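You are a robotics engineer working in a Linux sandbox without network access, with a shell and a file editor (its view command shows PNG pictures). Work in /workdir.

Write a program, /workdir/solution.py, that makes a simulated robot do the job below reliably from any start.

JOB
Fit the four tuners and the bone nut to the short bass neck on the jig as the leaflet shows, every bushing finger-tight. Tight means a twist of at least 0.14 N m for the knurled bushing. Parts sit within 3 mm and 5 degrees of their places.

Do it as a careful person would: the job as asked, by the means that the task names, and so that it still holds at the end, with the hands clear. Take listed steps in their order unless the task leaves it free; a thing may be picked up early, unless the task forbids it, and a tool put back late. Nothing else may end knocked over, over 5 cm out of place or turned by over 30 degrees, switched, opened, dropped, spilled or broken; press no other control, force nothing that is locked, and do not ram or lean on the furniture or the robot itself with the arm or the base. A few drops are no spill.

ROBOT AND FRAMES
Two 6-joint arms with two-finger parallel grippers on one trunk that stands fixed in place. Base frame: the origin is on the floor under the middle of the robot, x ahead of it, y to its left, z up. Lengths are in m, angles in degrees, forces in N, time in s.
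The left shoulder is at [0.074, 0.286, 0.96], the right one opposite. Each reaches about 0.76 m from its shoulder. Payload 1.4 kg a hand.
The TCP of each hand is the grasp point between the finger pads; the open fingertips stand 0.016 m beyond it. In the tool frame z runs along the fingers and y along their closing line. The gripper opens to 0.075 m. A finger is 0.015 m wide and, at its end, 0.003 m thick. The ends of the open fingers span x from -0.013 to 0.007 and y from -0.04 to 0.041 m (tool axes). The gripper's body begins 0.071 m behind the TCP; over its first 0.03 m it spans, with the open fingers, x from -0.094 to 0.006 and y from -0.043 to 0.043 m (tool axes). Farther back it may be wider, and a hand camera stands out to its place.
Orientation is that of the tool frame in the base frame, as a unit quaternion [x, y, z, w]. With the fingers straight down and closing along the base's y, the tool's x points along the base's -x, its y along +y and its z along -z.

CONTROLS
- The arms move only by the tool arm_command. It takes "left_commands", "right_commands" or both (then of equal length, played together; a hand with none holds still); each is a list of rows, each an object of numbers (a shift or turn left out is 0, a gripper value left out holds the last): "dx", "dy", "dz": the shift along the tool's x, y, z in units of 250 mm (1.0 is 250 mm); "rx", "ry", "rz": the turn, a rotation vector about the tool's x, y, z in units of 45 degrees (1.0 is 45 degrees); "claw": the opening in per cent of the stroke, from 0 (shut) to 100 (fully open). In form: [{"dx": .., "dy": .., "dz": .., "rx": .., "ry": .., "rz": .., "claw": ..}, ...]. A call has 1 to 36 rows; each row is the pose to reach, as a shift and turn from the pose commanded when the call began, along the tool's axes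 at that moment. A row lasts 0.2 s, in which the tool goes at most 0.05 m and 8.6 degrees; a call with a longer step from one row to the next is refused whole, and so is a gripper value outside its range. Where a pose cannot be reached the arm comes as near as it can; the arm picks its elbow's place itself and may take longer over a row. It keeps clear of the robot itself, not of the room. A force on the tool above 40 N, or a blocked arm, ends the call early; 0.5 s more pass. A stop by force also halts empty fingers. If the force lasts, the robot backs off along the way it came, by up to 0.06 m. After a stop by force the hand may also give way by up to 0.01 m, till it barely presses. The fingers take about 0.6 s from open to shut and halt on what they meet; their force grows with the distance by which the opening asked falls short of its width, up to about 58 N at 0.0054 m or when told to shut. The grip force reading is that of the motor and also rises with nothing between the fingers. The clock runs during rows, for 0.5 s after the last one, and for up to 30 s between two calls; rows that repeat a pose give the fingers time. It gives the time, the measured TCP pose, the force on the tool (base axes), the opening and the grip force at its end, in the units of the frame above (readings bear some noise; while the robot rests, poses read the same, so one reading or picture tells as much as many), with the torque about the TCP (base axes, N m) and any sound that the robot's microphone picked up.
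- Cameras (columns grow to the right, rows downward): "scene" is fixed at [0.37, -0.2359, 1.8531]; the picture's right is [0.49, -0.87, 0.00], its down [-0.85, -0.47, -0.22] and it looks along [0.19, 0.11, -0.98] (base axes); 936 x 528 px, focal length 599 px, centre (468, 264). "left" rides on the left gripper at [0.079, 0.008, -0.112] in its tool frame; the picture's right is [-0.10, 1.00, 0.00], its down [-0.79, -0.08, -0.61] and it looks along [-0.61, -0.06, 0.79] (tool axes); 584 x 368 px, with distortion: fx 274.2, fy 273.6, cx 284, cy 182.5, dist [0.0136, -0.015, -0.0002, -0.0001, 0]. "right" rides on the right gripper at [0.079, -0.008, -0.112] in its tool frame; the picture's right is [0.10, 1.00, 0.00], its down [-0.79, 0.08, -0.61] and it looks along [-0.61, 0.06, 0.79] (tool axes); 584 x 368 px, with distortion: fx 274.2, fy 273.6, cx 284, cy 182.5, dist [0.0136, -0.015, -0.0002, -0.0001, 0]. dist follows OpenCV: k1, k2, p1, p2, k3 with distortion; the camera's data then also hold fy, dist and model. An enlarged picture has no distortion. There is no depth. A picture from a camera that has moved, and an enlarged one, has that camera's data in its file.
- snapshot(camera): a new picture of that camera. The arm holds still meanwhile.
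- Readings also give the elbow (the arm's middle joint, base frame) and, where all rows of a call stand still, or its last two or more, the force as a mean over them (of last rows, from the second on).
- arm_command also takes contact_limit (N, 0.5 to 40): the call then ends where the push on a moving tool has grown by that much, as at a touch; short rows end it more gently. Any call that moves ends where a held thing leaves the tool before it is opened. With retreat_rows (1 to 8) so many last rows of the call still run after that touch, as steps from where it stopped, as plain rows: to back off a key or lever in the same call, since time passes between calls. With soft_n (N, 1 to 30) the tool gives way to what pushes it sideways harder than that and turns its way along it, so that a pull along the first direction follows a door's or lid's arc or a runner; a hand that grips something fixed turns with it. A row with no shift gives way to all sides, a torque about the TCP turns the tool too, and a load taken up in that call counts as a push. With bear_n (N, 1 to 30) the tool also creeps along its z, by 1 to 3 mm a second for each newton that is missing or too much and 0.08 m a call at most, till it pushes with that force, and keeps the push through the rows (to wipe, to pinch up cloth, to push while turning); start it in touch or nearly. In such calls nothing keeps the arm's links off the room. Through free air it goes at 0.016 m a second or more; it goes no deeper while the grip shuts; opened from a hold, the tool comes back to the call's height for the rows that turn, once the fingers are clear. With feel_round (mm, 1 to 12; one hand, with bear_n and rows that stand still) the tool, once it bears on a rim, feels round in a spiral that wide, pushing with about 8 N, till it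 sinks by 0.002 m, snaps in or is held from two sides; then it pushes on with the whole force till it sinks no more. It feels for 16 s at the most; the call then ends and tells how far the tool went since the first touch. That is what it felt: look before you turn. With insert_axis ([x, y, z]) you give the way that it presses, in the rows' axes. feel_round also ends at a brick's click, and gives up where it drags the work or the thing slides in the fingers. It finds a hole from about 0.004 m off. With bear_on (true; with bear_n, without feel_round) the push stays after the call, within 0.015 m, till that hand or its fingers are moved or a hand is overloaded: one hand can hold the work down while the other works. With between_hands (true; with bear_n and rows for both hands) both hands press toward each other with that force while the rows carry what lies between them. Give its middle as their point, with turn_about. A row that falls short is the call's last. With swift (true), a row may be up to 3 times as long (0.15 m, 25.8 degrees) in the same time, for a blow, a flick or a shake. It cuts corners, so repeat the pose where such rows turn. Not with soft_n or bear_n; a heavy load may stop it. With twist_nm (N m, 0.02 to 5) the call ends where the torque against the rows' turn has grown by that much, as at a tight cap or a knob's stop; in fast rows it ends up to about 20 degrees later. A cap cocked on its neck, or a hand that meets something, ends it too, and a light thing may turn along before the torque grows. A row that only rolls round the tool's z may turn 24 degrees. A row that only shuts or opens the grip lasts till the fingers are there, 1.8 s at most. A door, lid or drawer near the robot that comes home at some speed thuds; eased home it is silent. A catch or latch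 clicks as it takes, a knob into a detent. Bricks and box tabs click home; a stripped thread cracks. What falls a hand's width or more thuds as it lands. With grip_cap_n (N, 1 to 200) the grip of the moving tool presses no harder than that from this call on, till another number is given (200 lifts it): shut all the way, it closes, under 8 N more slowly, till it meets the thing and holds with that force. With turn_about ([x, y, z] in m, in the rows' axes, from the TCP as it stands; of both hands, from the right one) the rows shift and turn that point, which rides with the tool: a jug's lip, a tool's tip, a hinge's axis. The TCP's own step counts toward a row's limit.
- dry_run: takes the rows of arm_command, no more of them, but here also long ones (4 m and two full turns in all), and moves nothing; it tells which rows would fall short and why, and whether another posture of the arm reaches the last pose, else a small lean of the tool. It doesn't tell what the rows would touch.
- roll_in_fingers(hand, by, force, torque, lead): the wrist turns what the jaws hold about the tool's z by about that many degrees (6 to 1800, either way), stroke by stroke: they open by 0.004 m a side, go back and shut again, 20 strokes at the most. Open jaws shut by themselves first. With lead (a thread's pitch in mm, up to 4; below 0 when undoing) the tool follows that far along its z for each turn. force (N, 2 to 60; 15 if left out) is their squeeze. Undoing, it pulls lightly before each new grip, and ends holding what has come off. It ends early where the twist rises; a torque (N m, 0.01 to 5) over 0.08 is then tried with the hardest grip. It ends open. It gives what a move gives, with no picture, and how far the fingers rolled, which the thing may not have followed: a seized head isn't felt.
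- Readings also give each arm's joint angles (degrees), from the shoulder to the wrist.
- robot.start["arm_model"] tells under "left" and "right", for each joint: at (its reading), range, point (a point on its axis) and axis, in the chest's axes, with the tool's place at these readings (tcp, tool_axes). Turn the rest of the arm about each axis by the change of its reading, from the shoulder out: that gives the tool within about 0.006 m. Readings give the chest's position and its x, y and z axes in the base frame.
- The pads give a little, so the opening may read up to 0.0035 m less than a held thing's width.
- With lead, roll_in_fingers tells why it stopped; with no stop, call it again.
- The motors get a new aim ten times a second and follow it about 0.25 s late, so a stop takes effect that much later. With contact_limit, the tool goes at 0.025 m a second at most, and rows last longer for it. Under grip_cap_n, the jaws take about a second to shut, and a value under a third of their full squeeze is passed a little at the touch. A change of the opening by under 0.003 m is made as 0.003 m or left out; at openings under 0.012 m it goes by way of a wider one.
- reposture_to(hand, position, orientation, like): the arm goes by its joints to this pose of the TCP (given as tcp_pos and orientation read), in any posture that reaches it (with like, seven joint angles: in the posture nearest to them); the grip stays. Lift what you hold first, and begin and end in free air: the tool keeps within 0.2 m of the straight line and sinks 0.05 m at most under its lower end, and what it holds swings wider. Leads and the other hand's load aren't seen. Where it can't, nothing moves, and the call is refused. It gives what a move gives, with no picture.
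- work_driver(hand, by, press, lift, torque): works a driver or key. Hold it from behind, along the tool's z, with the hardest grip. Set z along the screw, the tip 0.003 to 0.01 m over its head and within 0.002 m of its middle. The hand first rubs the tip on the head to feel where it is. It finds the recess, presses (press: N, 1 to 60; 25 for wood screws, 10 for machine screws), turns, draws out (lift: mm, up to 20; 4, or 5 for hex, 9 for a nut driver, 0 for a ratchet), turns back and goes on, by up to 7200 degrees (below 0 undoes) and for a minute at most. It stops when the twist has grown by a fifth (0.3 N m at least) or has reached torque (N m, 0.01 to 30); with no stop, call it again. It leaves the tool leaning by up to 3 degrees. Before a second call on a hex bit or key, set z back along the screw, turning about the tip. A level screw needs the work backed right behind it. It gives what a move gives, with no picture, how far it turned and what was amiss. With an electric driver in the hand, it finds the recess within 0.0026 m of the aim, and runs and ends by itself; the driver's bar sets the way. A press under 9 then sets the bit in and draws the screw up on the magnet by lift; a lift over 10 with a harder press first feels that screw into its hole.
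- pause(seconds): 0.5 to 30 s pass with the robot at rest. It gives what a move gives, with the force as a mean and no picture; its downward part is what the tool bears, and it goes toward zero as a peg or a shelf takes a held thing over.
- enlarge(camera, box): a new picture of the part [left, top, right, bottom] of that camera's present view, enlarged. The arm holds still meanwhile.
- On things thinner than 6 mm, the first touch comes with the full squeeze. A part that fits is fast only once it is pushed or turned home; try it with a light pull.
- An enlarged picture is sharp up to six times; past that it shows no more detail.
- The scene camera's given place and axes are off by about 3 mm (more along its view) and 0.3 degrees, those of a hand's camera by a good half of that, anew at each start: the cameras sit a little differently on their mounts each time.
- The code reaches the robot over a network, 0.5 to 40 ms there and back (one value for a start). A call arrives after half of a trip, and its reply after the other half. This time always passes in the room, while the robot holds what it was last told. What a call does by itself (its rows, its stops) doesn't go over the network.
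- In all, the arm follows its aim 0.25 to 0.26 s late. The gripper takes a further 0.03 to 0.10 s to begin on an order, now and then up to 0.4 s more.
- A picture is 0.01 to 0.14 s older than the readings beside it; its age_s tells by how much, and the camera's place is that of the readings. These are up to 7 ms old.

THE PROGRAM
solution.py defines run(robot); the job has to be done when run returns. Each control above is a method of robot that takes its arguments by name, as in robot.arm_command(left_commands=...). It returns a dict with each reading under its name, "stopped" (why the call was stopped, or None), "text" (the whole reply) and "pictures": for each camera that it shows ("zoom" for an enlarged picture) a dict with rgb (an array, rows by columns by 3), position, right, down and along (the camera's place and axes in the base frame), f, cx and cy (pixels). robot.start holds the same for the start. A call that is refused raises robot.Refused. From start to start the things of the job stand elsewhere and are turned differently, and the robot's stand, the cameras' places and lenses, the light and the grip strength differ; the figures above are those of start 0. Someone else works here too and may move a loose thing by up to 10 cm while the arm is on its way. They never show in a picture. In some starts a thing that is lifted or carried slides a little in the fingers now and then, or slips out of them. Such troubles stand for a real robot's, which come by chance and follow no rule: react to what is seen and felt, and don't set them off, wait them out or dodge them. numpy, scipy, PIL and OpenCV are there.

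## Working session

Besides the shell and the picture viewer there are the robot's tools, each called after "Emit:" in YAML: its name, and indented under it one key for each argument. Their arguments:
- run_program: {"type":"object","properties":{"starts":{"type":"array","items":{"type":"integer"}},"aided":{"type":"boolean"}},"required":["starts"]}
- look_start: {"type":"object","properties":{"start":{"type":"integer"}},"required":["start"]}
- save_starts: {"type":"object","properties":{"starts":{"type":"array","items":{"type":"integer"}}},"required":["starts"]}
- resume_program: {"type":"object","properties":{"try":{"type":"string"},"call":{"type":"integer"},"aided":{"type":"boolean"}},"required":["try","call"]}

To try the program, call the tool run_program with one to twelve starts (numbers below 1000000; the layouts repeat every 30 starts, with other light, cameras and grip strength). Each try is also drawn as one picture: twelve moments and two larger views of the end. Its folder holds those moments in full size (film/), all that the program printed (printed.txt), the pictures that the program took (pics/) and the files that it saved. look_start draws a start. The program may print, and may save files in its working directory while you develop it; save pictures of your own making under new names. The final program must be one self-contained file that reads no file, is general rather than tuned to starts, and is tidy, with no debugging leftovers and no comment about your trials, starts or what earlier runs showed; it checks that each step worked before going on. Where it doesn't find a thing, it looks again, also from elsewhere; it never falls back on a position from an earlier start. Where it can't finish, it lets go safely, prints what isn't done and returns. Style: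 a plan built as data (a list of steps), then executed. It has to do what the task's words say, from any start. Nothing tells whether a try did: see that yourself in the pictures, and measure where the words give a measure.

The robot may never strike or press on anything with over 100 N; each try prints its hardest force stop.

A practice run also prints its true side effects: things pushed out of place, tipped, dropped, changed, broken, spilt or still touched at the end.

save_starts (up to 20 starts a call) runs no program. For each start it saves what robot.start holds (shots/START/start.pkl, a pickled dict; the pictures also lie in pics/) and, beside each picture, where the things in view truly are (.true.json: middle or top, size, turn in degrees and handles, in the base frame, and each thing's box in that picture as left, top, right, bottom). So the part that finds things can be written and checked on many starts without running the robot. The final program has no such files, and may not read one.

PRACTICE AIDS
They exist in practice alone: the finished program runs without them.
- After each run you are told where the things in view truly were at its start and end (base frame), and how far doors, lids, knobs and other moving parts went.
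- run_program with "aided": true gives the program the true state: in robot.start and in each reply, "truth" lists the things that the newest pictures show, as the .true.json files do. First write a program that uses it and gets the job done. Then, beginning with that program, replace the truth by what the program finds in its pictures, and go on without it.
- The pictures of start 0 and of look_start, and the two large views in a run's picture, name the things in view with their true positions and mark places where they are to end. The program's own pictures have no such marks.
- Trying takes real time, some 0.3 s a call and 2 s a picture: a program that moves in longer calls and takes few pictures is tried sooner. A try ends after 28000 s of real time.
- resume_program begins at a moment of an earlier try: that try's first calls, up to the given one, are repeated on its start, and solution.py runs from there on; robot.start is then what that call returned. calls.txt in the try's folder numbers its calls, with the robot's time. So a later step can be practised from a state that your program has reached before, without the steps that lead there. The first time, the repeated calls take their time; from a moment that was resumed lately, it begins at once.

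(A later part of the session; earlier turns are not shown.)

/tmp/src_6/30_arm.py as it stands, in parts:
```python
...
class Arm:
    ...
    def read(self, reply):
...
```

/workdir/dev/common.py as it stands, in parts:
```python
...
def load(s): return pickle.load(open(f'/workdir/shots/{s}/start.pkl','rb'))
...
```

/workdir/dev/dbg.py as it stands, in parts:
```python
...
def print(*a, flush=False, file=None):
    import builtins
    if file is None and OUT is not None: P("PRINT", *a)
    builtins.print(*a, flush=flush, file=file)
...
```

```bash
cd /workdir && for d in runs/047_*; do echo $d; grep "TILT" $d/log.txt | sed -e 's/\[[0-9]* [0-9]*s\] TILT//' | awk '{print}' | cut -c1-140 | (head -1; tail -1) ; grep "TILT tight\|TILT stressed" $d/log.txt | cut -c1-150; done; python - <<'E'
import pickle,glob
for d in sorted(glob.glob('/workdir/runs/047_*')):
    L=pickle.load(open(d+'/log.pkl','rb'))
    out=[]
    last=None
    for e in L:
        T=e['truth']
        if not T: continue
        T=T['things'] if isinstance(T,dict) else T
        n=[t for t in T if 'neck' in t['name']]
        if n:
            v=(tuple(n[0]['centre']),n[0].get('turn'))
            if v!=last and n[0]['centre'][2]<0.782 and n[0]['centre'][2]>0.776: out.append((e['n'],v))
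            last=v
    print(d[-3:],[(n,v[0][0],v[0][1],v[1]) for n,v in out][:30])
E
```

```text
runs/047_start157
 tight 0 [0.592, 0.101, 0.779] [(0, 0.63, 0.784), (0, 0.63, 0.784), (0, 0.63, 0.784), (0, 0.63, 0.784)]
[309 637s] TILT tight 0 [0.592, 0.101, 0.779] [(0, 0.63, 0.784), (0, 0.63, 0.784), (0, 0.63, 0.784), (0, 0.63, 0.784)]
[356 721s] TILT stressed 0 [0.592, 0.101, 0.779] [(0, 0.63, 0.784), (0, 0.63, 0.784), (0, 0.63, 0.784), (0, 0.63, 0.784)]
runs/047_start162
 tight 0 [0.691, 0.152, 0.779] [(0, 0.731, 0.784), (0, 0.73, 0.784), (0, 0.73, 0.784), (0, 0.73, 0.784)]
[418 835s] TILT tight 0 [0.691, 0.152, 0.779] [(0, 0.731, 0.784), (0, 0.73, 0.784), (0, 0.73, 0.784), (0, 0.73, 0.784)]
[457 901s] TILT stressed 2 [0.69, 0.152, 0.779] [(0, 0.731, 0.784), (2, 0.729, 0.785), (0, 0.73, 0.784), (0, 0.73, 0.784)]
runs/047_start168
 tight 0 [0.693, 0.052, 0.779] [(0, 0.73, 0.784), (0, 0.73, 0.784), (0, 0.73, 0.784), (0, 0.73, 0.784)]
[392 763s] TILT tight 0 [0.693, 0.052, 0.779] [(0, 0.73, 0.784), (0, 0.73, 0.784), (0, 0.73, 0.784), (0, 0.73, 0.784)]
[435 829s] TILT stressed 0 [0.693, 0.052, 0.779] [(0, 0.73, 0.784), (0, 0.73, 0.784), (0, 0.73, 0.784), (0, 0.73, 0.784)]
runs/047_start190
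 tight 0 [0.644, 0.152, 0.779] [(0, 0.68, 0.784), (0, 0.68, 0.784), (0, 0.68, 0.784), (0, 0.68, 0.784)]
[325 687s] TILT tight 0 [0.644, 0.152, 0.779] [(0, 0.68, 0.784), (0, 0.68, 0.784), (0, 0.68, 0.784), (0, 0.68, 0.784)]
[371 758s] TILT stressed 0 [0.644, 0.152, 0.779] [(0, 0.68, 0.784), (0, 0.68, 0.784), (0, 0.68, 0.784), (0, 0.68, 0.784)]
runs/047_start191
 tight 0 [0.692, 0.051, 0.779] [(0, 0.73, 0.784), (0, 0.73, 0.784), (0, 0.73, 0.784), (0, 0.73, 0.784)]
[421 812s] TILT tight 0 [0.692, 0.051, 0.779] [(0, 0.73, 0.784), (0, 0.73, 0.784), (0, 0.73, 0.784), (0, 0.73, 0.784)]
[467 882s] TILT stressed 0 [0.691, 0.051, 0.779] [(0, 0.73, 0.784), (0, 0.73, 0.784), (0, 0.73, 0.784), (0, 0.73, 0.784)]
runs/047_start193
 before 0 [0.593, 0.101, 0.779] [(0, 0.63, 0.784), (0, 0.63, 0.784), (0, 0.63, 0.784), (0, 0.63, 0.784)]
[293 622s] TILT tight 0 [0.592, 0.102, 0.779] [(0, 0.63, 0.784), (0, 0.63, 0.784), (0, 0.63, 0.784), (0, 0.63, 0.784)]
[326 687s] TILT stressed 1 [0.591, 0.102, 0.779] [(1, 0.63, 0.784), (0, 0.63, 0.784), (0, 0.629, 0.784), (0, 0.63, 0.784)]
runs/047_start194
 before 0 [0.641, 0.101, 0.779] [(0, 0.68, 0.784), (0, 0.68, 0.784), (0, 0.68, 0.784), (0, 0.68, 0.784)]
[325 683s] TILT tight 0 [0.641, 0.102, 0.779] [(0, 0.68, 0.784), (0, 0.681, 0.784), (0, 0.68, 0.784), (0, 0.68, 0.784)]
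[356 746s] TILT stressed 0 [0.64, 0.102, 0.779] [(0, 0.68, 0.784), (0, 0.681, 0.784), (0, 0.68, 0.784), (0, 0.68, 0.784)]
runs/047_start195
 before 0 [0.693, 0.152, 0.779] [(0, 0.73, 0.784), (0, 0.73, 0.784), (0, 0.73, 0.784), (0, 0.73, 0.784)]
[356 694s] TILT tight 0 [0.693, 0.152, 0.779] [(0, 0.73, 0.784), (0, 0.73, 0.784), (0, 0.73, 0.784), (0, 0.73, 0.784)]
[392 752s] TILT stressed 0 [0.692, 0.152, 0.779] [(0, 0.73, 0.784), (0, 0.73, 0.784), (0, 0.731, 0.784), (0, 0.73, 0.784)]
runs/047_start196
 before 0 [0.594, 0.202, 0.779] [(0, 0.63, 0.784), (0, 0.63, 0.784), (0, 0.63, 0.784), (0, 0.63, 0.784)]
[322 670s] TILT tight 0 [0.593, 0.202, 0.779] [(0, 0.63, 0.784), (0, 0.63, 0.784), (0, 0.63, 0.784), (0, 0.63, 0.784)]
[363 742s] TILT stressed 0 [0.593, 0.201, 0.779] [(0, 0.63, 0.784), (0, 0.63, 0.784), (0, 0.631, 0.784), (0, 0.63, 0.784)]
runs/047_start197
 tight 0 [0.691, 0.102, 0.779] [(0, 0.73, 0.784), (0, 0.73, 0.784), (0, 0.73, 0.784), (0, 0.73, 0.784)]
[311 644s] TILT tight 0 [0.691, 0.102, 0.779] [(0, 0.73, 0.784), (0, 0.73, 0.784), (0, 0.73, 0.784), (0, 0.73, 0.784)]
[359 719s] TILT stressed 1 [0.69, 0.102, 0.779] [(0, 0.73, 0.784), (1, 0.73, 0.784), (1, 0.729, 0.784), (0, 0.73, 0.784)]
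runs/047_start198
 tight 0 [0.69, 0.052, 0.779] [(0, 0.73, 0.784), (0, 0.73, 0.784), (0, 0.73, 0.784), (0, 0.729, 0.784)]
[327 681s] TILT tight 0 [0.69, 0.052, 0.779] [(0, 0.73, 0.784), (0, 0.73, 0.784), (0, 0.73, 0.784), (0, 0.729, 0.784)]
[360 735s] TILT stressed 0 [0.69, 0.052, 0.779] [(0, 0.73, 0.784), (0, 0.73, 0.784), (0, 0.73, 0.784), (0, 0.73, 0.784)]
runs/047_start199
 before 0 [0.643, 0.101, 0.779] [(0, 0.68, 0.784), (0, 0.68, 0.784), (0, 0.68, 0.784), (0, 0.68, 0.784)]
[349 786s] TILT tight 0 [0.643, 0.101, 0.779] [(0, 0.68, 0.784), (0, 0.68, 0.784), (0, 0.68, 0.784), (0, 0.68, 0.784)]
[385 854s] TILT stressed 0 [0.643, 0.101, 0.779] [(0, 0.68, 0.784), (0, 0.68, 0.784), (0, 0.68, 0.784), (0, 0.68, 0.784)]
157 [(133, 0.483, 0.125, None), (162, 0.591, 0.102, None), (244, 0.592, 0.102, None), (249, 0.591, 0.102, None), (259, 0.592, 0.102, None), (294, 0.592, 0.101, None), (404, 0.593, 0.101, None)]
162 [(253, 0.691, 0.152, None), (321, 0.692, 0.152, None), (371, 0.692, 0.151, None), (374, 0.693, 0.151, None), (377, 0.692, 0.151, None), (380, 0.693, 0.151, None), (413, 0.692, 0.152, None), (417, 0.691, 0.152, None), (470, 0.694, 0.151, None), (487, 0.694, 0.152, None)]
168 [(241, 0.693, 0.052, None), (286, 0.692, 0.052, None), (299, 0.693, 0.052, None), (458, 0.694, 0.052, None)]
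190 [(148, 0.546, 0.144, None), (180, 0.563, 0.142, None), (197, 0.645, 0.152, None), (203, 0.644, 0.152, None), (244, 0.643, 0.152, None), (248, 0.644, 0.152, None), (409, 0.645, 0.152, None)]
191 [(195, 0.591, 0.094, None), (217, 0.692, 0.052, None), (352, 0.692, 0.051, None), (361, 0.693, 0.051, None), (364, 0.692, 0.051, None), (370, 0.693, 0.051, None), (373, 0.692, 0.051, None), (376, 0.693, 0.051, None), (379, 0.692, 0.051, None), (382, 0.693, 0.051, None), (401, 0.692, 0.051, None), (404, 0.693, 0.051, None), (420, 0.692, 0.051, None), (440, 0.691, 0.051, None), (481, 0.694, 0.051, None), (495, 0.695, 0.051, None)]
193 [(120, 0.498, 0.206, None), (137, 0.593, 0.102, None), (184, 0.592, 0.102, None), (194, 0.593, 0.102, None), (197, 0.592, 0.102, None), (203, 0.593, 0.102, None), (233, 0.593, 0.101, None), (275, 0.593, 0.102, None), (292, 0.592, 0.102, None), (316, 0.591, 0.102, None), (347, 0.592, 0.102, None), (364, 0.593, 0.102, None)]
194 [(144, 0.545, 0.135, None), (169, 0.64, 0.102, None), (252, 0.641, 0.102, None), (261, 0.64, 0.102, None), (264, 0.641, 0.102, None), (282, 0.641, 0.101, None), (315, 0.641, 0.102, None), (336, 0.64, 0.102, None), (371, 0.643, 0.102, None), (402, 0.644, 0.102, None)]
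195 [(137, 0.583, 0.246, None), (159, 0.693, 0.152, None), (252, 0.693, 0.151, None), (261, 0.693, 0.152, None), (264, 0.693, 0.151, None), (270, 0.694, 0.151, None), (326, 0.694, 0.152, None), (329, 0.693, 0.152, None), (367, 0.692, 0.152, None), (372, 0.693, 0.152, None), (377, 0.692, 0.152, None), (411, 0.693, 0.152, None)]
196 [(135, 0.485, 0.21, None), (154, 0.593, 0.201, None), (160, 0.593, 0.201, None), (282, 0.594, 0.201, None), (298, 0.594, 0.202, None), (308, 0.593, 0.202, None), (341, 0.593, 0.201, None), (371, 0.593, 0.202, None), (383, 0.593, 0.201, None), (405, 0.593, 0.202, None)]
197 [(159, 0.691, 0.102, None), (224, 0.692, 0.102, None), (227, 0.691, 0.102, None), (230, 0.692, 0.102, None), (233, 0.691, 0.102, None), (242, 0.692, 0.102, None), (245, 0.691, 0.102, None), (254, 0.692, 0.102, None), (263, 0.691, 0.102, None), (287, 0.692, 0.102, None), (296, 0.691, 0.102, None), (375, 0.693, 0.102, None), (379, 0.693, 0.101, None), (390, 0.694, 0.102, None)]
198 [(146, 0.591, 0.067, None), (167, 0.69, 0.052, None), (240, 0.691, 0.052, None), (297, 0.691, 0.051, None), (300, 0.691, 0.052, None), (326, 0.69, 0.052, None), (367, 0.693, 0.051, None), (378, 0.694, 0.052, None), (382, 0.694, 0.051, None), (396, 0.694, 0.052, None), (400, 0.694, 0.051, None), (404, 0.693, 0.051, None), (415, 0.694, 0.052, None)]
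199 [(176, 0.644, 0.101, None), (182, 0.642, 0.102, None), (227, 0.642, 0.101, None), (253, 0.643, 0.101, None), (335, 0.644, 0.101, None), (339, 0.643, 0.101, None)]
```

```bash
cd /workdir && grep -l "STEP bushing 4 tight" runs/*/log.txt | tr '\n' ' '; echo; python - <<'E'
import pickle,glob,os
for d in sorted(glob.glob('/workdir/runs/0[34]*')):
    if not os.path.exists(d+'/log.txt'): continue
    txt=open(d+'/log.txt').read()
    if 'STROKE f200' not in txt or d[-12:-9]=='047': continue
    try: L=pickle.load(open(d+'/log.pkl','rb'))
    except Exception as ex: print(d,ex); continue
    out=[];last=None;jig=None
    for e in L:
        T=e['truth']
        if not T: continue
        T=T['things'] if isinstance(T,dict) else T
        n=[t for t in T if 'neck' in t['name']]
        if n:
            v=n[0]['centre'][0]
            if v!=last and 0.776<n[0]['centre'][2]<0.782: out.append((e['n'],v))
            last=v
    print(d[14:],txt.count('tight\n'),out[:1],out[-3:])
E
python -c "
import json;d=json.load(open('/workdir/shots/0/pics/000_scene.true.json'));print(json.dumps(d)[:3000])"
```

```text
runs/024_start2/log.txt runs/024_start3/log.txt runs/024_start9/log.txt runs/035_start16/log.txt runs/035_start3/log.txt runs/035_start5/log.txt runs/035_start9/log.txt runs/044_start150/log.txt runs/044_start154/log.txt runs/044_start158/log.txt runs/045_start158/log.txt runs/045_start162/log.txt runs/047_start162/log.txt runs/047_start199/log.txt 
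035_start15 3 [] []
035_start16 4 [] []
035_start3 4 [] []
035_start5 4 [] []
035_start9 4 [] []
044_start150 1 [] []
044_start151 1 [] []
044_start152 1 [] []
044_start154 1 [] []
044_start156 1 [] []
044_start158 1 [] []
044_start160 1 [] []
044_start161 1 [] []
044_start163 1 [] []
044_start165 1 [] []
044_start17 1 [] []
044_start44 1 [] []
045_start151 1 [] []
045_start153 1 [] []
045_start155 1 [] []
045_start157 1 [] []
045_start158 1 [] []
045_start159 1 [] []
045_start162 1 [] []
045_start166 1 [] []
045_start167 1 [] []
045_start168 1 [] []
045_start169 1 [] []
{"time_s": 0.0, "things": [{"name": "short bass neck", "centre": [0.579, -0.139, 0.755], "size": [0.583, 0.07, 0.029], "yaw": -90.0, "tilt": 0, "foot_top_z": [0.74, 0.769], "box": [347, 182, 628, 359]}, {"name": "bone nut", "centre": [0.526, -0.572, 0.745], "size": [0.005, 0.038, 0.011], "yaw": -102.0, "tilt": 0, "foot_top_z": [0.74, 0.751], "box": [667, 403, 683, 421]}, {"name": "bass tuner", "centre": [0.454, 0.005, 0.766], "size": [0.029, 0.07, 0.052], "yaw": 114.0, "tilt": 0, "foot_top_z": [0.74, 0.792], "box": [369, 272, 388, 310]}, {"name": "washer", "centre": [0.49, -0.126, 0.756], "size": [0.024, 0.024, 0.002], "yaw": -88.0, "tilt": 0, "foot_top_z": [0.755, 0.757], "box": [442, 302, 455, 315]}, {"name": "bass tuner", "centre": [0.495, 0.109, 0.766], "size": [0.029, 0.07, 0.052], "yaw": -177.0, "tilt": 0, "foot_top_z": [0.74, 0.792], "box": [323, 233, 361, 259]}, {"name": "washer", "centre": [0.492, -0.174, 0.756], "size": [0.024, 0.024, 0.002], "yaw": -88.0, "tilt": 0, "foot_top_z": [0.755, 0.757], "box": [466, 313, 479, 326]}, {"name": "bass tuner", "centre": [0.509, 0.226, 0.766], "size": [0.029, 0.07, 0.052], "yaw": 55.0, "tilt": 0, "foot_top_z": [0.74, 0.792], "box": [276, 198, 315, 224]}, {"name":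 "washer", "centre": [0.494, -0.222, 0.756], "size": [0.024, 0.024, 0.002], "yaw": -88.0, "tilt": 0, "foot_top_z": [0.755, 0.757], "box": [489, 325, 502, 338]}, {"name": "bass tuner", "centre": [0.422, -0.12, 0.766], "size": [0.029, 0.07, 0.052], "yaw": 171.0, "tilt": 0, "foot_top_z": [0.74, 0.792], "box": [409, 322, 445, 355]}, {"name": "washer", "centre": [0.496, -0.27, 0.756], "size": [0.024, 0.024, 0.002], "yaw": -88.0, "tilt": 0, "foot_top_z": [0.755, 0.757], "box": [513, 337, 526, 350]}, {"name": "knurled bushing", "centre": [0.61, -0.56, 0.744], "size": [0.021, 0.021, 0.009], "yaw": -7.0, "tilt": 0, "foot_top_z": [0.74, 0.749], "box": [681, 362, 694, 373]}, {"name": "knurled bushing", "centre": [0.426, -0.438, 0.744], "size": [0.021, 0.021, 0.009], "yaw": -102.0, "tilt": 0, "foot_top_z": [0.74, 0.749], "box": [576, 419, 589, 431]}, {"name": "knurled bushing", "centre": [0.515, -0.404, 0.744], "size": [0.021, 0.021, 0.009], "yaw": 174.0, "tilt": 0, "foot_top_z": [0.74, 0.749], "box": [582, 365, 594, 377]}, {"name": "knurled bushing", "centre": [0.585, -0.491, 0.744], "size": [0.021, 0.021, 0.009], "yaw": -39.0, "tilt": 0, "foot_top_z": [0.74, 0.749], "box": [642, 355, 654, 367]}, {"name": "washer rest", "centre": [0.494, -0.226, 0.747], "size": [0.25, 0.044, 0.015], "yaw": -88.0, "tilt": 0, "foot_top_z": [0.74, 0.755], "box": [432, 293, 563, 375]}, {"name": "valve", "centre": [0.568, -0.695, 0.793], "size": [0.032, 0.032, 0.091], "yaw": -90.0, "tilt": 0, "foot_top_z": [0.748, 0.838], "box": [742, 417, 779, 437]}]}
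```

View /workdir/start0/pics/000_scene.png

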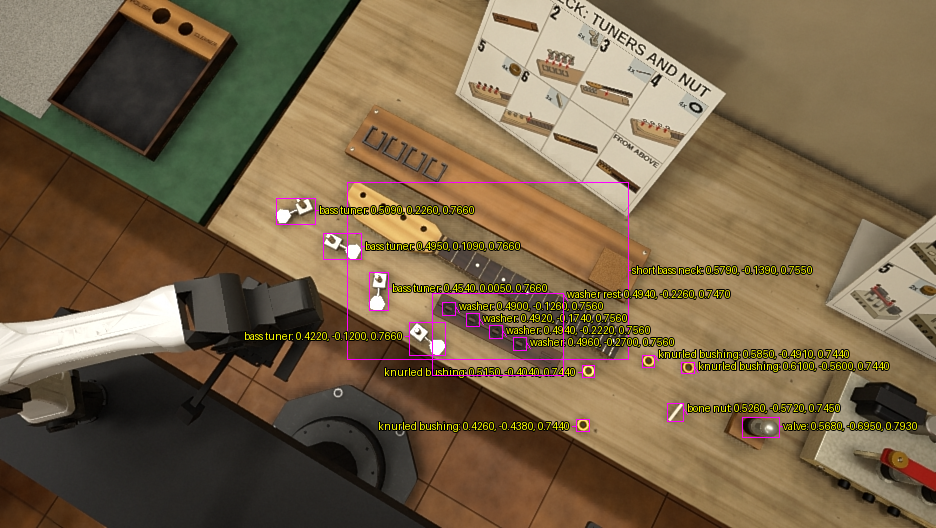

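View /workdir/runs/035_start9/film.png

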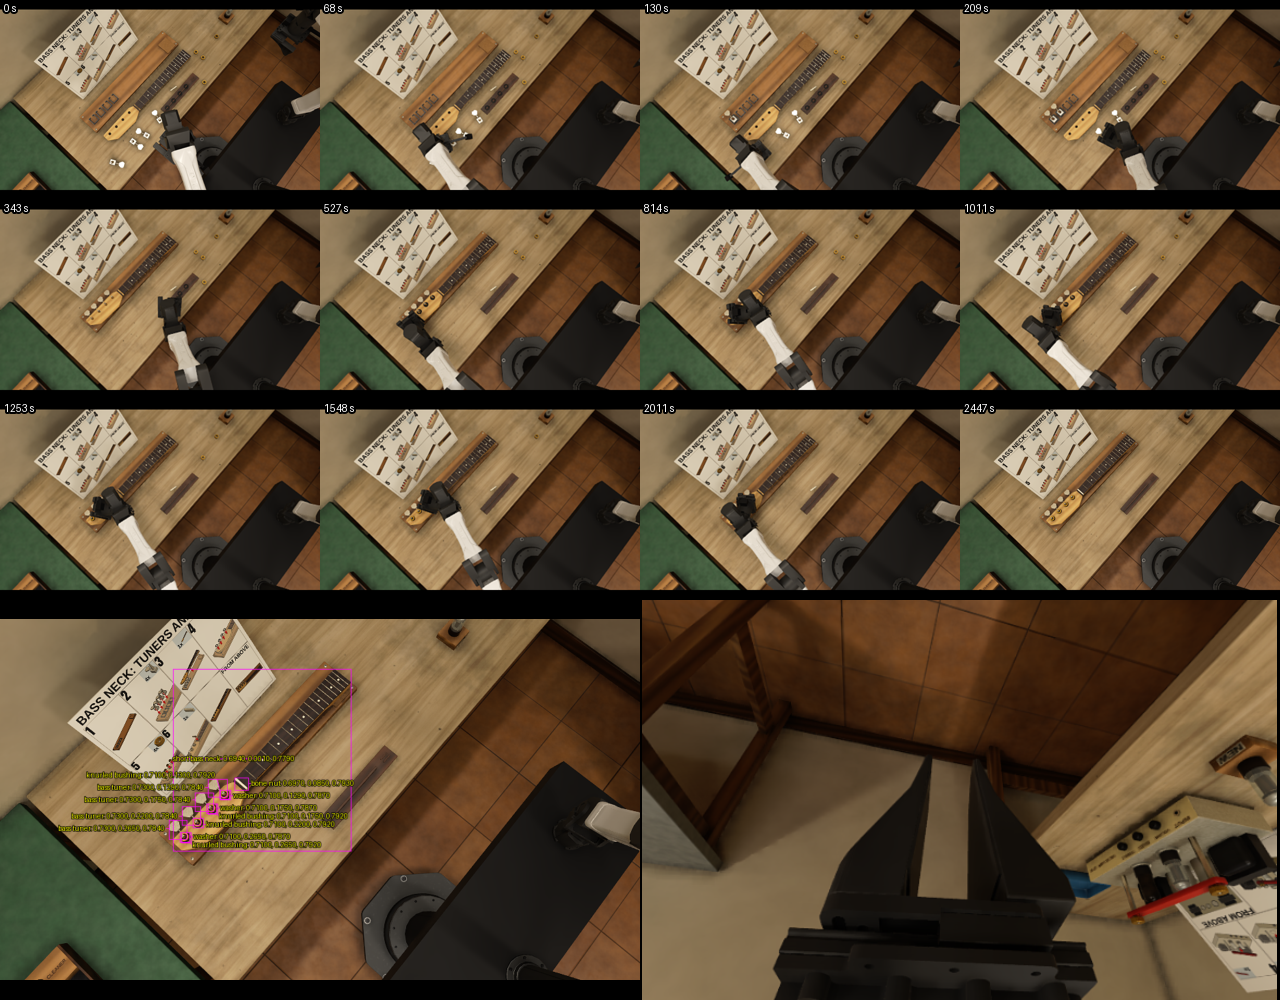

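```bash
cd /workdir && for d in runs/047_*; do echo -n "${d: -3}: "; grep "TILT" $d/log.txt | sed -E 's/\[[0-9]+ [0-9]+s\] TILT ([a-z]+)( again)? ([0-9]+) \[([0-9.]+),.*/\1 \4/' | tr '\n' '|'; echo; grep "LEG neck\|accept neck" $d/log.txt; done; grep -h "accept neck" runs/04[1-6]*/log.txt | sed -E 's/.*neck//' | head -80
```

```text
157: tight 0.592|stressed 0.592|before 0.592|pressed 0.592|before 0.593|pressed 0.593|before 0.593|pressed 0.593|end 0.593|
[124 186s] LEG neck left y -300 cant 12 lean -25 roll 2 width 43.8 cost 0.7 cpu 1.6
[168 241s]  accept neck [ 1.2  0.1  0.  -0.  -0.  -0.6] True
162: tight 0.691|stressed 0.69|before 0.694|pressed 0.694|before 0.694|pressed 0.694|before 0.694|pressed 0.694|before 0.694|pressed 0.694|end 0.694|
[222 340s] LEG neck left y -285 cant 26 lean -35 roll 8 width 42.7 cost 4.2 cpu 2.2
[253 385s]  accept neck [ 0.3  1.5  0.  -0.  -0.  -0.5] True
168: tight 0.693|stressed 0.693|before 0.694|pressed 0.694|end 0.694|
[204 287s] LEG neck left y -270 cant 26 lean -35 roll 10 width 42.0 cost 6.0 cpu 2.4
[241 338s]  accept neck [ 0.2  0.6  0.  -0.  -0.  -0.2] True
190: tight 0.644|stressed 0.644|before 0.644|pressed 0.644|before 0.645|pressed 0.645|end 0.645|
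[138 244s] LEG neck left y -300 cant 20 lean -25 roll 2 width 43.7 cost 1.2 cpu 2.8
[166 277s] LEG neck left y -300 cant 20 lean -25 roll 2 width 43.7 cost 1.3 cpu 2.4
[203 336s]  accept neck [-0.   2.  -0.  -0.  -0.   0.2] True
191: tight 0.692|stressed 0.691|before 0.694|pressed 0.694|before 0.695|pressed 0.695|before 0.695|pressed 0.695|before 0.695|pressed 0.695|end 0.695|
[179 266s] LEG neck left y -270 cant 26 lean -35 roll 12 width 42.0 cost 8.4 cpu 1.9
[217 318s]  accept neck [-0.   1.4  0.  -0.  -0.  -0.3] True
193: before 0.593|pressed 0.593|before 0.593|pressed 0.593|tight 0.592|stressed 0.591|before 0.591|pressed 0.592|before 0.592|pressed 0.593|end 0.593|
[111 178s] LEG neck left y -300 cant 14 lean -25 roll 2 width 43.8 cost 0.8 cpu 1.7
[143 222s]  accept neck [ 0.7  0.3  0.  -0.  -0.  -0.2] True
194: before 0.641|pressed 0.641|tight 0.641|stressed 0.64|before 0.643|pressed 0.643|before 0.643|pressed 0.643|before 0.644|pressed 0.644|before 0.644|pressed 0.644|end 0.644|
[131 192s] LEG neck left y -300 cant 20 lean -35 roll 2 width 43.7 cost 1.5 cpu 2.8
[169 243s]  accept neck [ 1.   0.8 -0.   0.   0.  -0.8] True
195: before 0.693|pressed 0.693|tight 0.693|stressed 0.692|before 0.693|pressed 0.693|before 0.693|pressed 0.693|end 0.693|
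[126 209s] LEG neck left y -285 cant 26 lean -35 roll 6 width 42.7 cost 3.1 cpu 3.9
[159 257s]  accept neck [ 0.4  0.6  0.  -0.  -0.  -0.2] True
196: before 0.594|pressed 0.594|tight 0.593|stressed 0.593|before 0.593|pressed 0.593|before 0.593|pressed 0.593|end 0.593|
[126 205s] LEG neck left y -300 cant 12 lean 5 roll 0 width 43.8 cost 0.3 cpu 1.2
[160 250s]  accept neck [ 0.2  0.1  0.  -0.  -0.  -0.1] True
197: tight 0.691|stressed 0.69|before 0.693|pressed 0.693|before 0.694|pressed 0.694|before 0.694|pressed 0.694|before 0.694|pressed 0.694|end 0.694|
[121 198s] LEG neck left y -285 cant 26 lean -35 roll 6 width 42.7 cost 3.8 cpu 3.1
[159 249s]  accept neck [ 1.   1.   0.  -0.  -0.  -0.6] True
198: tight 0.69|stressed 0.69|before 0.694|pressed 0.694|before 0.694|pressed 0.694|before 0.694|pressed 0.694|end 0.694|
[133 196s] LEG neck left y -285 cant 26 lean -35 roll 10 width 42.7 cost 5.4 cpu 2.2
[167 246s]  accept neck [ 0.9  1.   0.  -0.  -0.  -0.9] True
199: before 0.643|pressed 0.643|before 0.643|pressed 0.643|tight 0.643|stressed 0.643|before 0.643|pressed 0.643|before 0.643|pressed 0.643|end 0.643|
[141 221s] LEG neck left y -300 cant 20 lean -35 roll 2 width 43.7 cost 1.5 cpu 2.7
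[182 273s]  accept neck [-0.   0.3  0.  -0.  -0.  -0.3] True
 [ 0.6  1.7  0.   0.  -0.  -0.5] True
 [ 1.2  1.1  0.   0.  -0.  -0.9] True
 [-0.5  1.  -0.   0.   0.   0.5] True
 [-0.9  2.8  0.  -0.  -0.   0.2] True
 [ 0.3 -0.9  0.  -0.  -0.  -0.3] True
 [ 0.9  0.5 -0.   0.   0.  -0.8] True
 [ 0.3  0.2 -0.   0.   0.  -0.6] True
 [ 0.4  0.   0.   0.   0.  -0.1] True
 [ 0.9  1.4  0.  -0.  -0.  -0.6] True
 [ 0.5  0.8  0.   0.  -0.  -0.7] True
 [ 0.6  0.   0.   0.  -0.  -0.3] True
 [-0.3  1.   0.  -0.  -0.  -0.2] True
 [ 1.2  1.3  0.  -0.  -0.  -0.9] True
 [ 1.3  1.4  0.   0.  -0.  -0.8] True
 [ 0.5  0.4  0.  -0.  -0.  -0.2] True
 [ 1.   1.2 -0.  -0.   0.  -0.6] True
 [ 0.2  0.4  0.   0.  -0.  -0.2] True
 [ 1.   1.   0.  -0.  -0.  -0.5] True
 [ 1.2  1.2  0.  -0.  -0.  -0.7] True
 [ 1.3  0.1  0.  -0.  -0.  -0.7] True
 [-0.4  0.3  0.  -0.  -0.  -0.1] True
 [ 0.2  0.2  0.  -0.  -0.   0. ] True
 [-0.9  0.8  0.  -0.  -0.   0.8] True
 [ 1.2  0.   0.  -0.  -0.  -0.3] True
 [ 1.2  1.5  0.  -0.  -0.  -0.6] True
 [-0.4  0.9  0.  -0.  -0.   0.2] True
 [ 0.2  1.6  0.  -0.  -0.  -0.2] True
 [ 0.2 -0.1  0.  -0.  -0.  -0.2] True
 [ 1.1  1.6  0.  -0.  -0.  -0.6] True
 [ 0.5  1.   0.  -0.  -0.  -0.5] True
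 [-0.9  0.5  0.   0.  -0.   0.8] True
```

```bash
cd /workdir && python - <<'E'
import glob,re
for f in sorted(glob.glob('runs/0[34]*/log.txt')):
    if f[5:8]<'036': continue
    L=open(f).read().split('\n')
    leg=None;heads=[]
    for l in L:
        if 'LEG neck' in l: leg=l.split('LEG neck')[1][:45];heads=[]
        if '  head' in l: heads.append([float(v) for v in re.findall(r'-?\d+\.\d*',l.split('head')[1].split(']')[0])])
        if 'accept neck' in l and leg:
            a=[float(v) for v in re.findall(r'-?\d+\.\d*',l.split('neck')[1])]
            print(f[5:17].ljust(13),leg.ljust(46),'end x %.1f yaw %.1f mid %.1f'%(a[0],a[5],a[0]+a[5]*4.59),'| yaws',[h[5] for h in heads[-4:]],'h',heads[-1][2] if heads else None)
E
```

```text
042_start135   left y -285 cant 26 lean -25 roll 6 width 42  end x 0.6 yaw -0.5 mid -1.7 | yaws [0.2, 0.3, 0.2, -0.0] h 28.6
042_start17/   left y -285 cant 26 lean -35 roll 8 width 42  end x 1.2 yaw -0.9 mid -2.9 | yaws [0.0, 0.3, 0.1, -0.0] h 32.0
042_start18/   left y -270 cant 26 lean -35 roll 10 width 4  end x -0.5 yaw 0.5 mid 1.8 | yaws [0.3, 0.3, 0.6, 0.3] h 32.4
042_start32/   left y -300 cant 24 lean -25 roll 2 width 43  end x -0.9 yaw 0.2 mid 0.0 | yaws [0.3, 0.1, 0.2, 0.7] h 8.6
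042_start46/   left y -300 cant 12 lean 5 roll 0 width 43.8  end x 0.3 yaw -0.3 mid -1.1 | yaws [-0.3, -0.4, -0.4, -0.4] h -0.0
042_start75/   left y -285 cant 26 lean -35 roll 6 width 42  end x 0.9 yaw -0.8 mid -2.8 | yaws [-2.8, 0.1, 0.0, -0.4] h 27.7
042_start76/   left y -300 cant 12 lean 5 roll 0 width 43.8  end x 0.3 yaw -0.6 mid -2.5 | yaws [0.3, 0.1, 0.1, -0.0] h 2.1
042_start97/   left y -300 cant 12 lean -25 roll 2 width 43  end x 0.4 yaw -0.1 mid -0.1 | yaws [0.1, 0.1, 0.1, -0.2] h 0.4
044_start150   right y -285 cant 26 lean 35 roll 6 width 42  end x 0.9 yaw -0.6 mid -1.9 | yaws [0.3, 0.3, 0.1, 0.1] h 26.4
044_start151   left y -300 cant 20 lean -25 roll 2 width 43  end x 0.5 yaw -0.7 mid -2.7 | yaws [0.3, -0.0, -0.0, -0.5] h 2.2
044_start152   left y -300 cant 20 lean -35 roll 2 width 43  end x 0.6 yaw -0.3 mid -0.8 | yaws [0.2, -0.2, -0.2, -0.1] h 0.9
044_start154   left y -300 cant 20 lean -25 roll 2 width 43  end x -0.3 yaw -0.2 mid -1.2 | yaws [-0.1, -0.3, -0.3, -0.1] h 4.4
044_start156   left y -285 cant 26 lean -35 roll 6 width 42  end x 1.2 yaw -0.9 mid -2.9 | yaws [-3.8, -0.2, -0.2, -0.2] h 31.4
044_start158   left y -285 cant 26 lean -35 roll 6 width 42  end x 1.3 yaw -0.8 mid -2.4 | yaws [-1.4, -0.3, 0.2, -0.4] h 31.1
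044_start160   left y -300 cant 20 lean -25 roll 2 width 43  end x 0.5 yaw -0.2 mid -0.4 | yaws [0.2, 0.2, 0.2, 0.1] h -0.1
044_start161   right y -330 cant 24 lean 35 roll 12 width 4  end x 1.0 yaw -0.6 mid -1.8 | yaws [2.5, 0.6, -0.1, -0.1] h 31.3
044_start163   left y -300 cant 12 lean -25 roll 2 width 43  end x 0.2 yaw -0.2 mid -0.7 | yaws [0.1, 0.0, 0.0, -0.1] h 3.4
044_start165   left y -285 cant 26 lean -25 roll 6 width 42  end x 1.0 yaw -0.5 mid -1.3 | yaws [-2.5, -0.3, 0.1, 0.0] h 31.1
044_start17/   left y -285 cant 26 lean -35 roll 8 width 42  end x 1.2 yaw -0.7 mid -2.0 | yaws [-0.1, -0.3, 0.1, -0.5] h 30.1
044_start44/   left y -300 cant 22 lean -35 roll 2 width 43  end x 1.3 yaw -0.7 mid -1.9 | yaws [0.0, -0.4, -0.4, -0.5] h 1.7
045_start151   left y -300 cant 20 lean -25 roll 2 width 43  end x -0.4 yaw -0.1 mid -0.9 | yaws [0.2, 0.1, -0.0, -0.1] h 5.8
045_start153   left y -300 cant 12 lean -25 roll 0 width 43  end x 0.2 yaw 0.0 mid 0.2 | yaws [0.2, 0.1, 0.1, 0.2] h 0.7
045_start155   left y -285 cant 26 lean -25 roll 2 width 42  end x -0.9 yaw 0.8 mid 2.8 | yaws [0.2, -0.0, -0.0, 0.6] h 2.1
045_start157   left y -300 cant 12 lean -25 roll 2 width 43  end x 1.2 yaw -0.3 mid -0.2 | yaws [0.1, -0.3, -0.3, -0.2] h 0.8
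045_start158   left y -285 cant 26 lean -35 roll 6 width 42  end x 1.2 yaw -0.6 mid -1.6 | yaws [-0.0, -0.5, 0.2, -0.4] h 28.8
045_start159   right y -315 cant 24 lean 35 roll 12 width 4  end x -0.4 yaw 0.2 mid 0.5 | yaws [-0.3, -0.3, 0.3, 0.4] h 26.0
045_start162   left y -285 cant 26 lean -35 roll 8 width 42  end x 0.2 yaw -0.2 mid -0.7 | yaws [0.2, 0.1, -0.0, -0.2] h 25.3
045_start166   left y -300 cant 10 lean 5 roll 0 width 43.8  end x 0.2 yaw -0.2 mid -0.7 | yaws [0.1, 0.0, 0.0, -0.1] h 0.5
045_start167   left y -285 cant 26 lean -35 roll 8 width 42  end x 1.1 yaw -0.6 mid -1.7 | yaws [-0.2, 0.1, -0.0, -0.5] h 26.4
045_start168   left y -270 cant 26 lean -35 roll 10 width 4  end x 0.5 yaw -0.5 mid -1.8 | yaws [0.1, 0.3, 0.1, 0.0] h 31.6
045_start169   left y -300 cant 20 lean -35 roll 2 width 43  end x -0.9 yaw 0.8 mid 2.8 | yaws [0.3, 0.3, 0.3, 1.0] h 8.5
047_start157   left y -300 cant 12 lean -25 roll 2 width 43  end x 1.2 yaw -0.6 mid -1.6 | yaws [-0.3, -0.5, -0.5, -0.4] h 1.1
047_start162   left y -285 cant 26 lean -35 roll 8 width 42  end x 0.3 yaw -0.5 mid -2.0 | yaws [2.1, 0.5, -0.0, -0.2] h 28.2
047_start168   left y -270 cant 26 lean -35 roll 10 width 4  end x 0.2 yaw -0.2 mid -0.7 | yaws [0.1, 0.1, 0.4, -0.0] h 29.4
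047_start190   left y -300 cant 20 lean -25 roll 2 width 43  end x -0.0 yaw 0.2 mid 0.9 | yaws [0.1, -0.2, -0.1, 0.6] h 2.0
047_start191   left y -270 cant 26 lean -35 roll 12 width 4  end x -0.0 yaw -0.3 mid -1.4 | yaws [2.7, 0.5, -0.1, -0.4] h 28.5
047_start193   left y -300 cant 14 lean -25 roll 2 width 43  end x 0.7 yaw -0.2 mid -0.2 | yaws [0.1, 0.0, -0.0, -0.1] h 0.2
047_start194   left y -300 cant 20 lean -35 roll 2 width 43  end x 1.0 yaw -0.8 mid -2.7 | yaws [0.1, -0.3, -0.2, -0.1] h 12.0
047_start195   left y -285 cant 26 lean -35 roll 6 width 42  end x 0.4 yaw -0.2 mid -0.5 | yaws [-0.2, -0.1, 0.2, 0.1] h 31.5
047_start196   left y -300 cant 12 lean 5 roll 0 width 43.8  end x 0.2 yaw -0.1 mid -0.3 | yaws [0.1, 0.1, 0.1, 0.1] h 0.5
047_start197   left y -285 cant 26 lean -35 roll 6 width 42  end x 1.0 yaw -0.6 mid -1.8 | yaws [0.4, 0.5, 0.4, -0.1] h 28.0
047_start198   left y -285 cant 26 lean -35 roll 10 width 4  end x 0.9 yaw -0.9 mid -3.2 | yaws [-3.2, -0.4, -0.4, -0.5] h 30.3
047_start199   left y -300 cant 20 lean -35 roll 2 width 43  end x -0.0 yaw -0.3 mid -1.4 | yaws [0.2, -0.1, -0.1, 0.1] h 5.8
```

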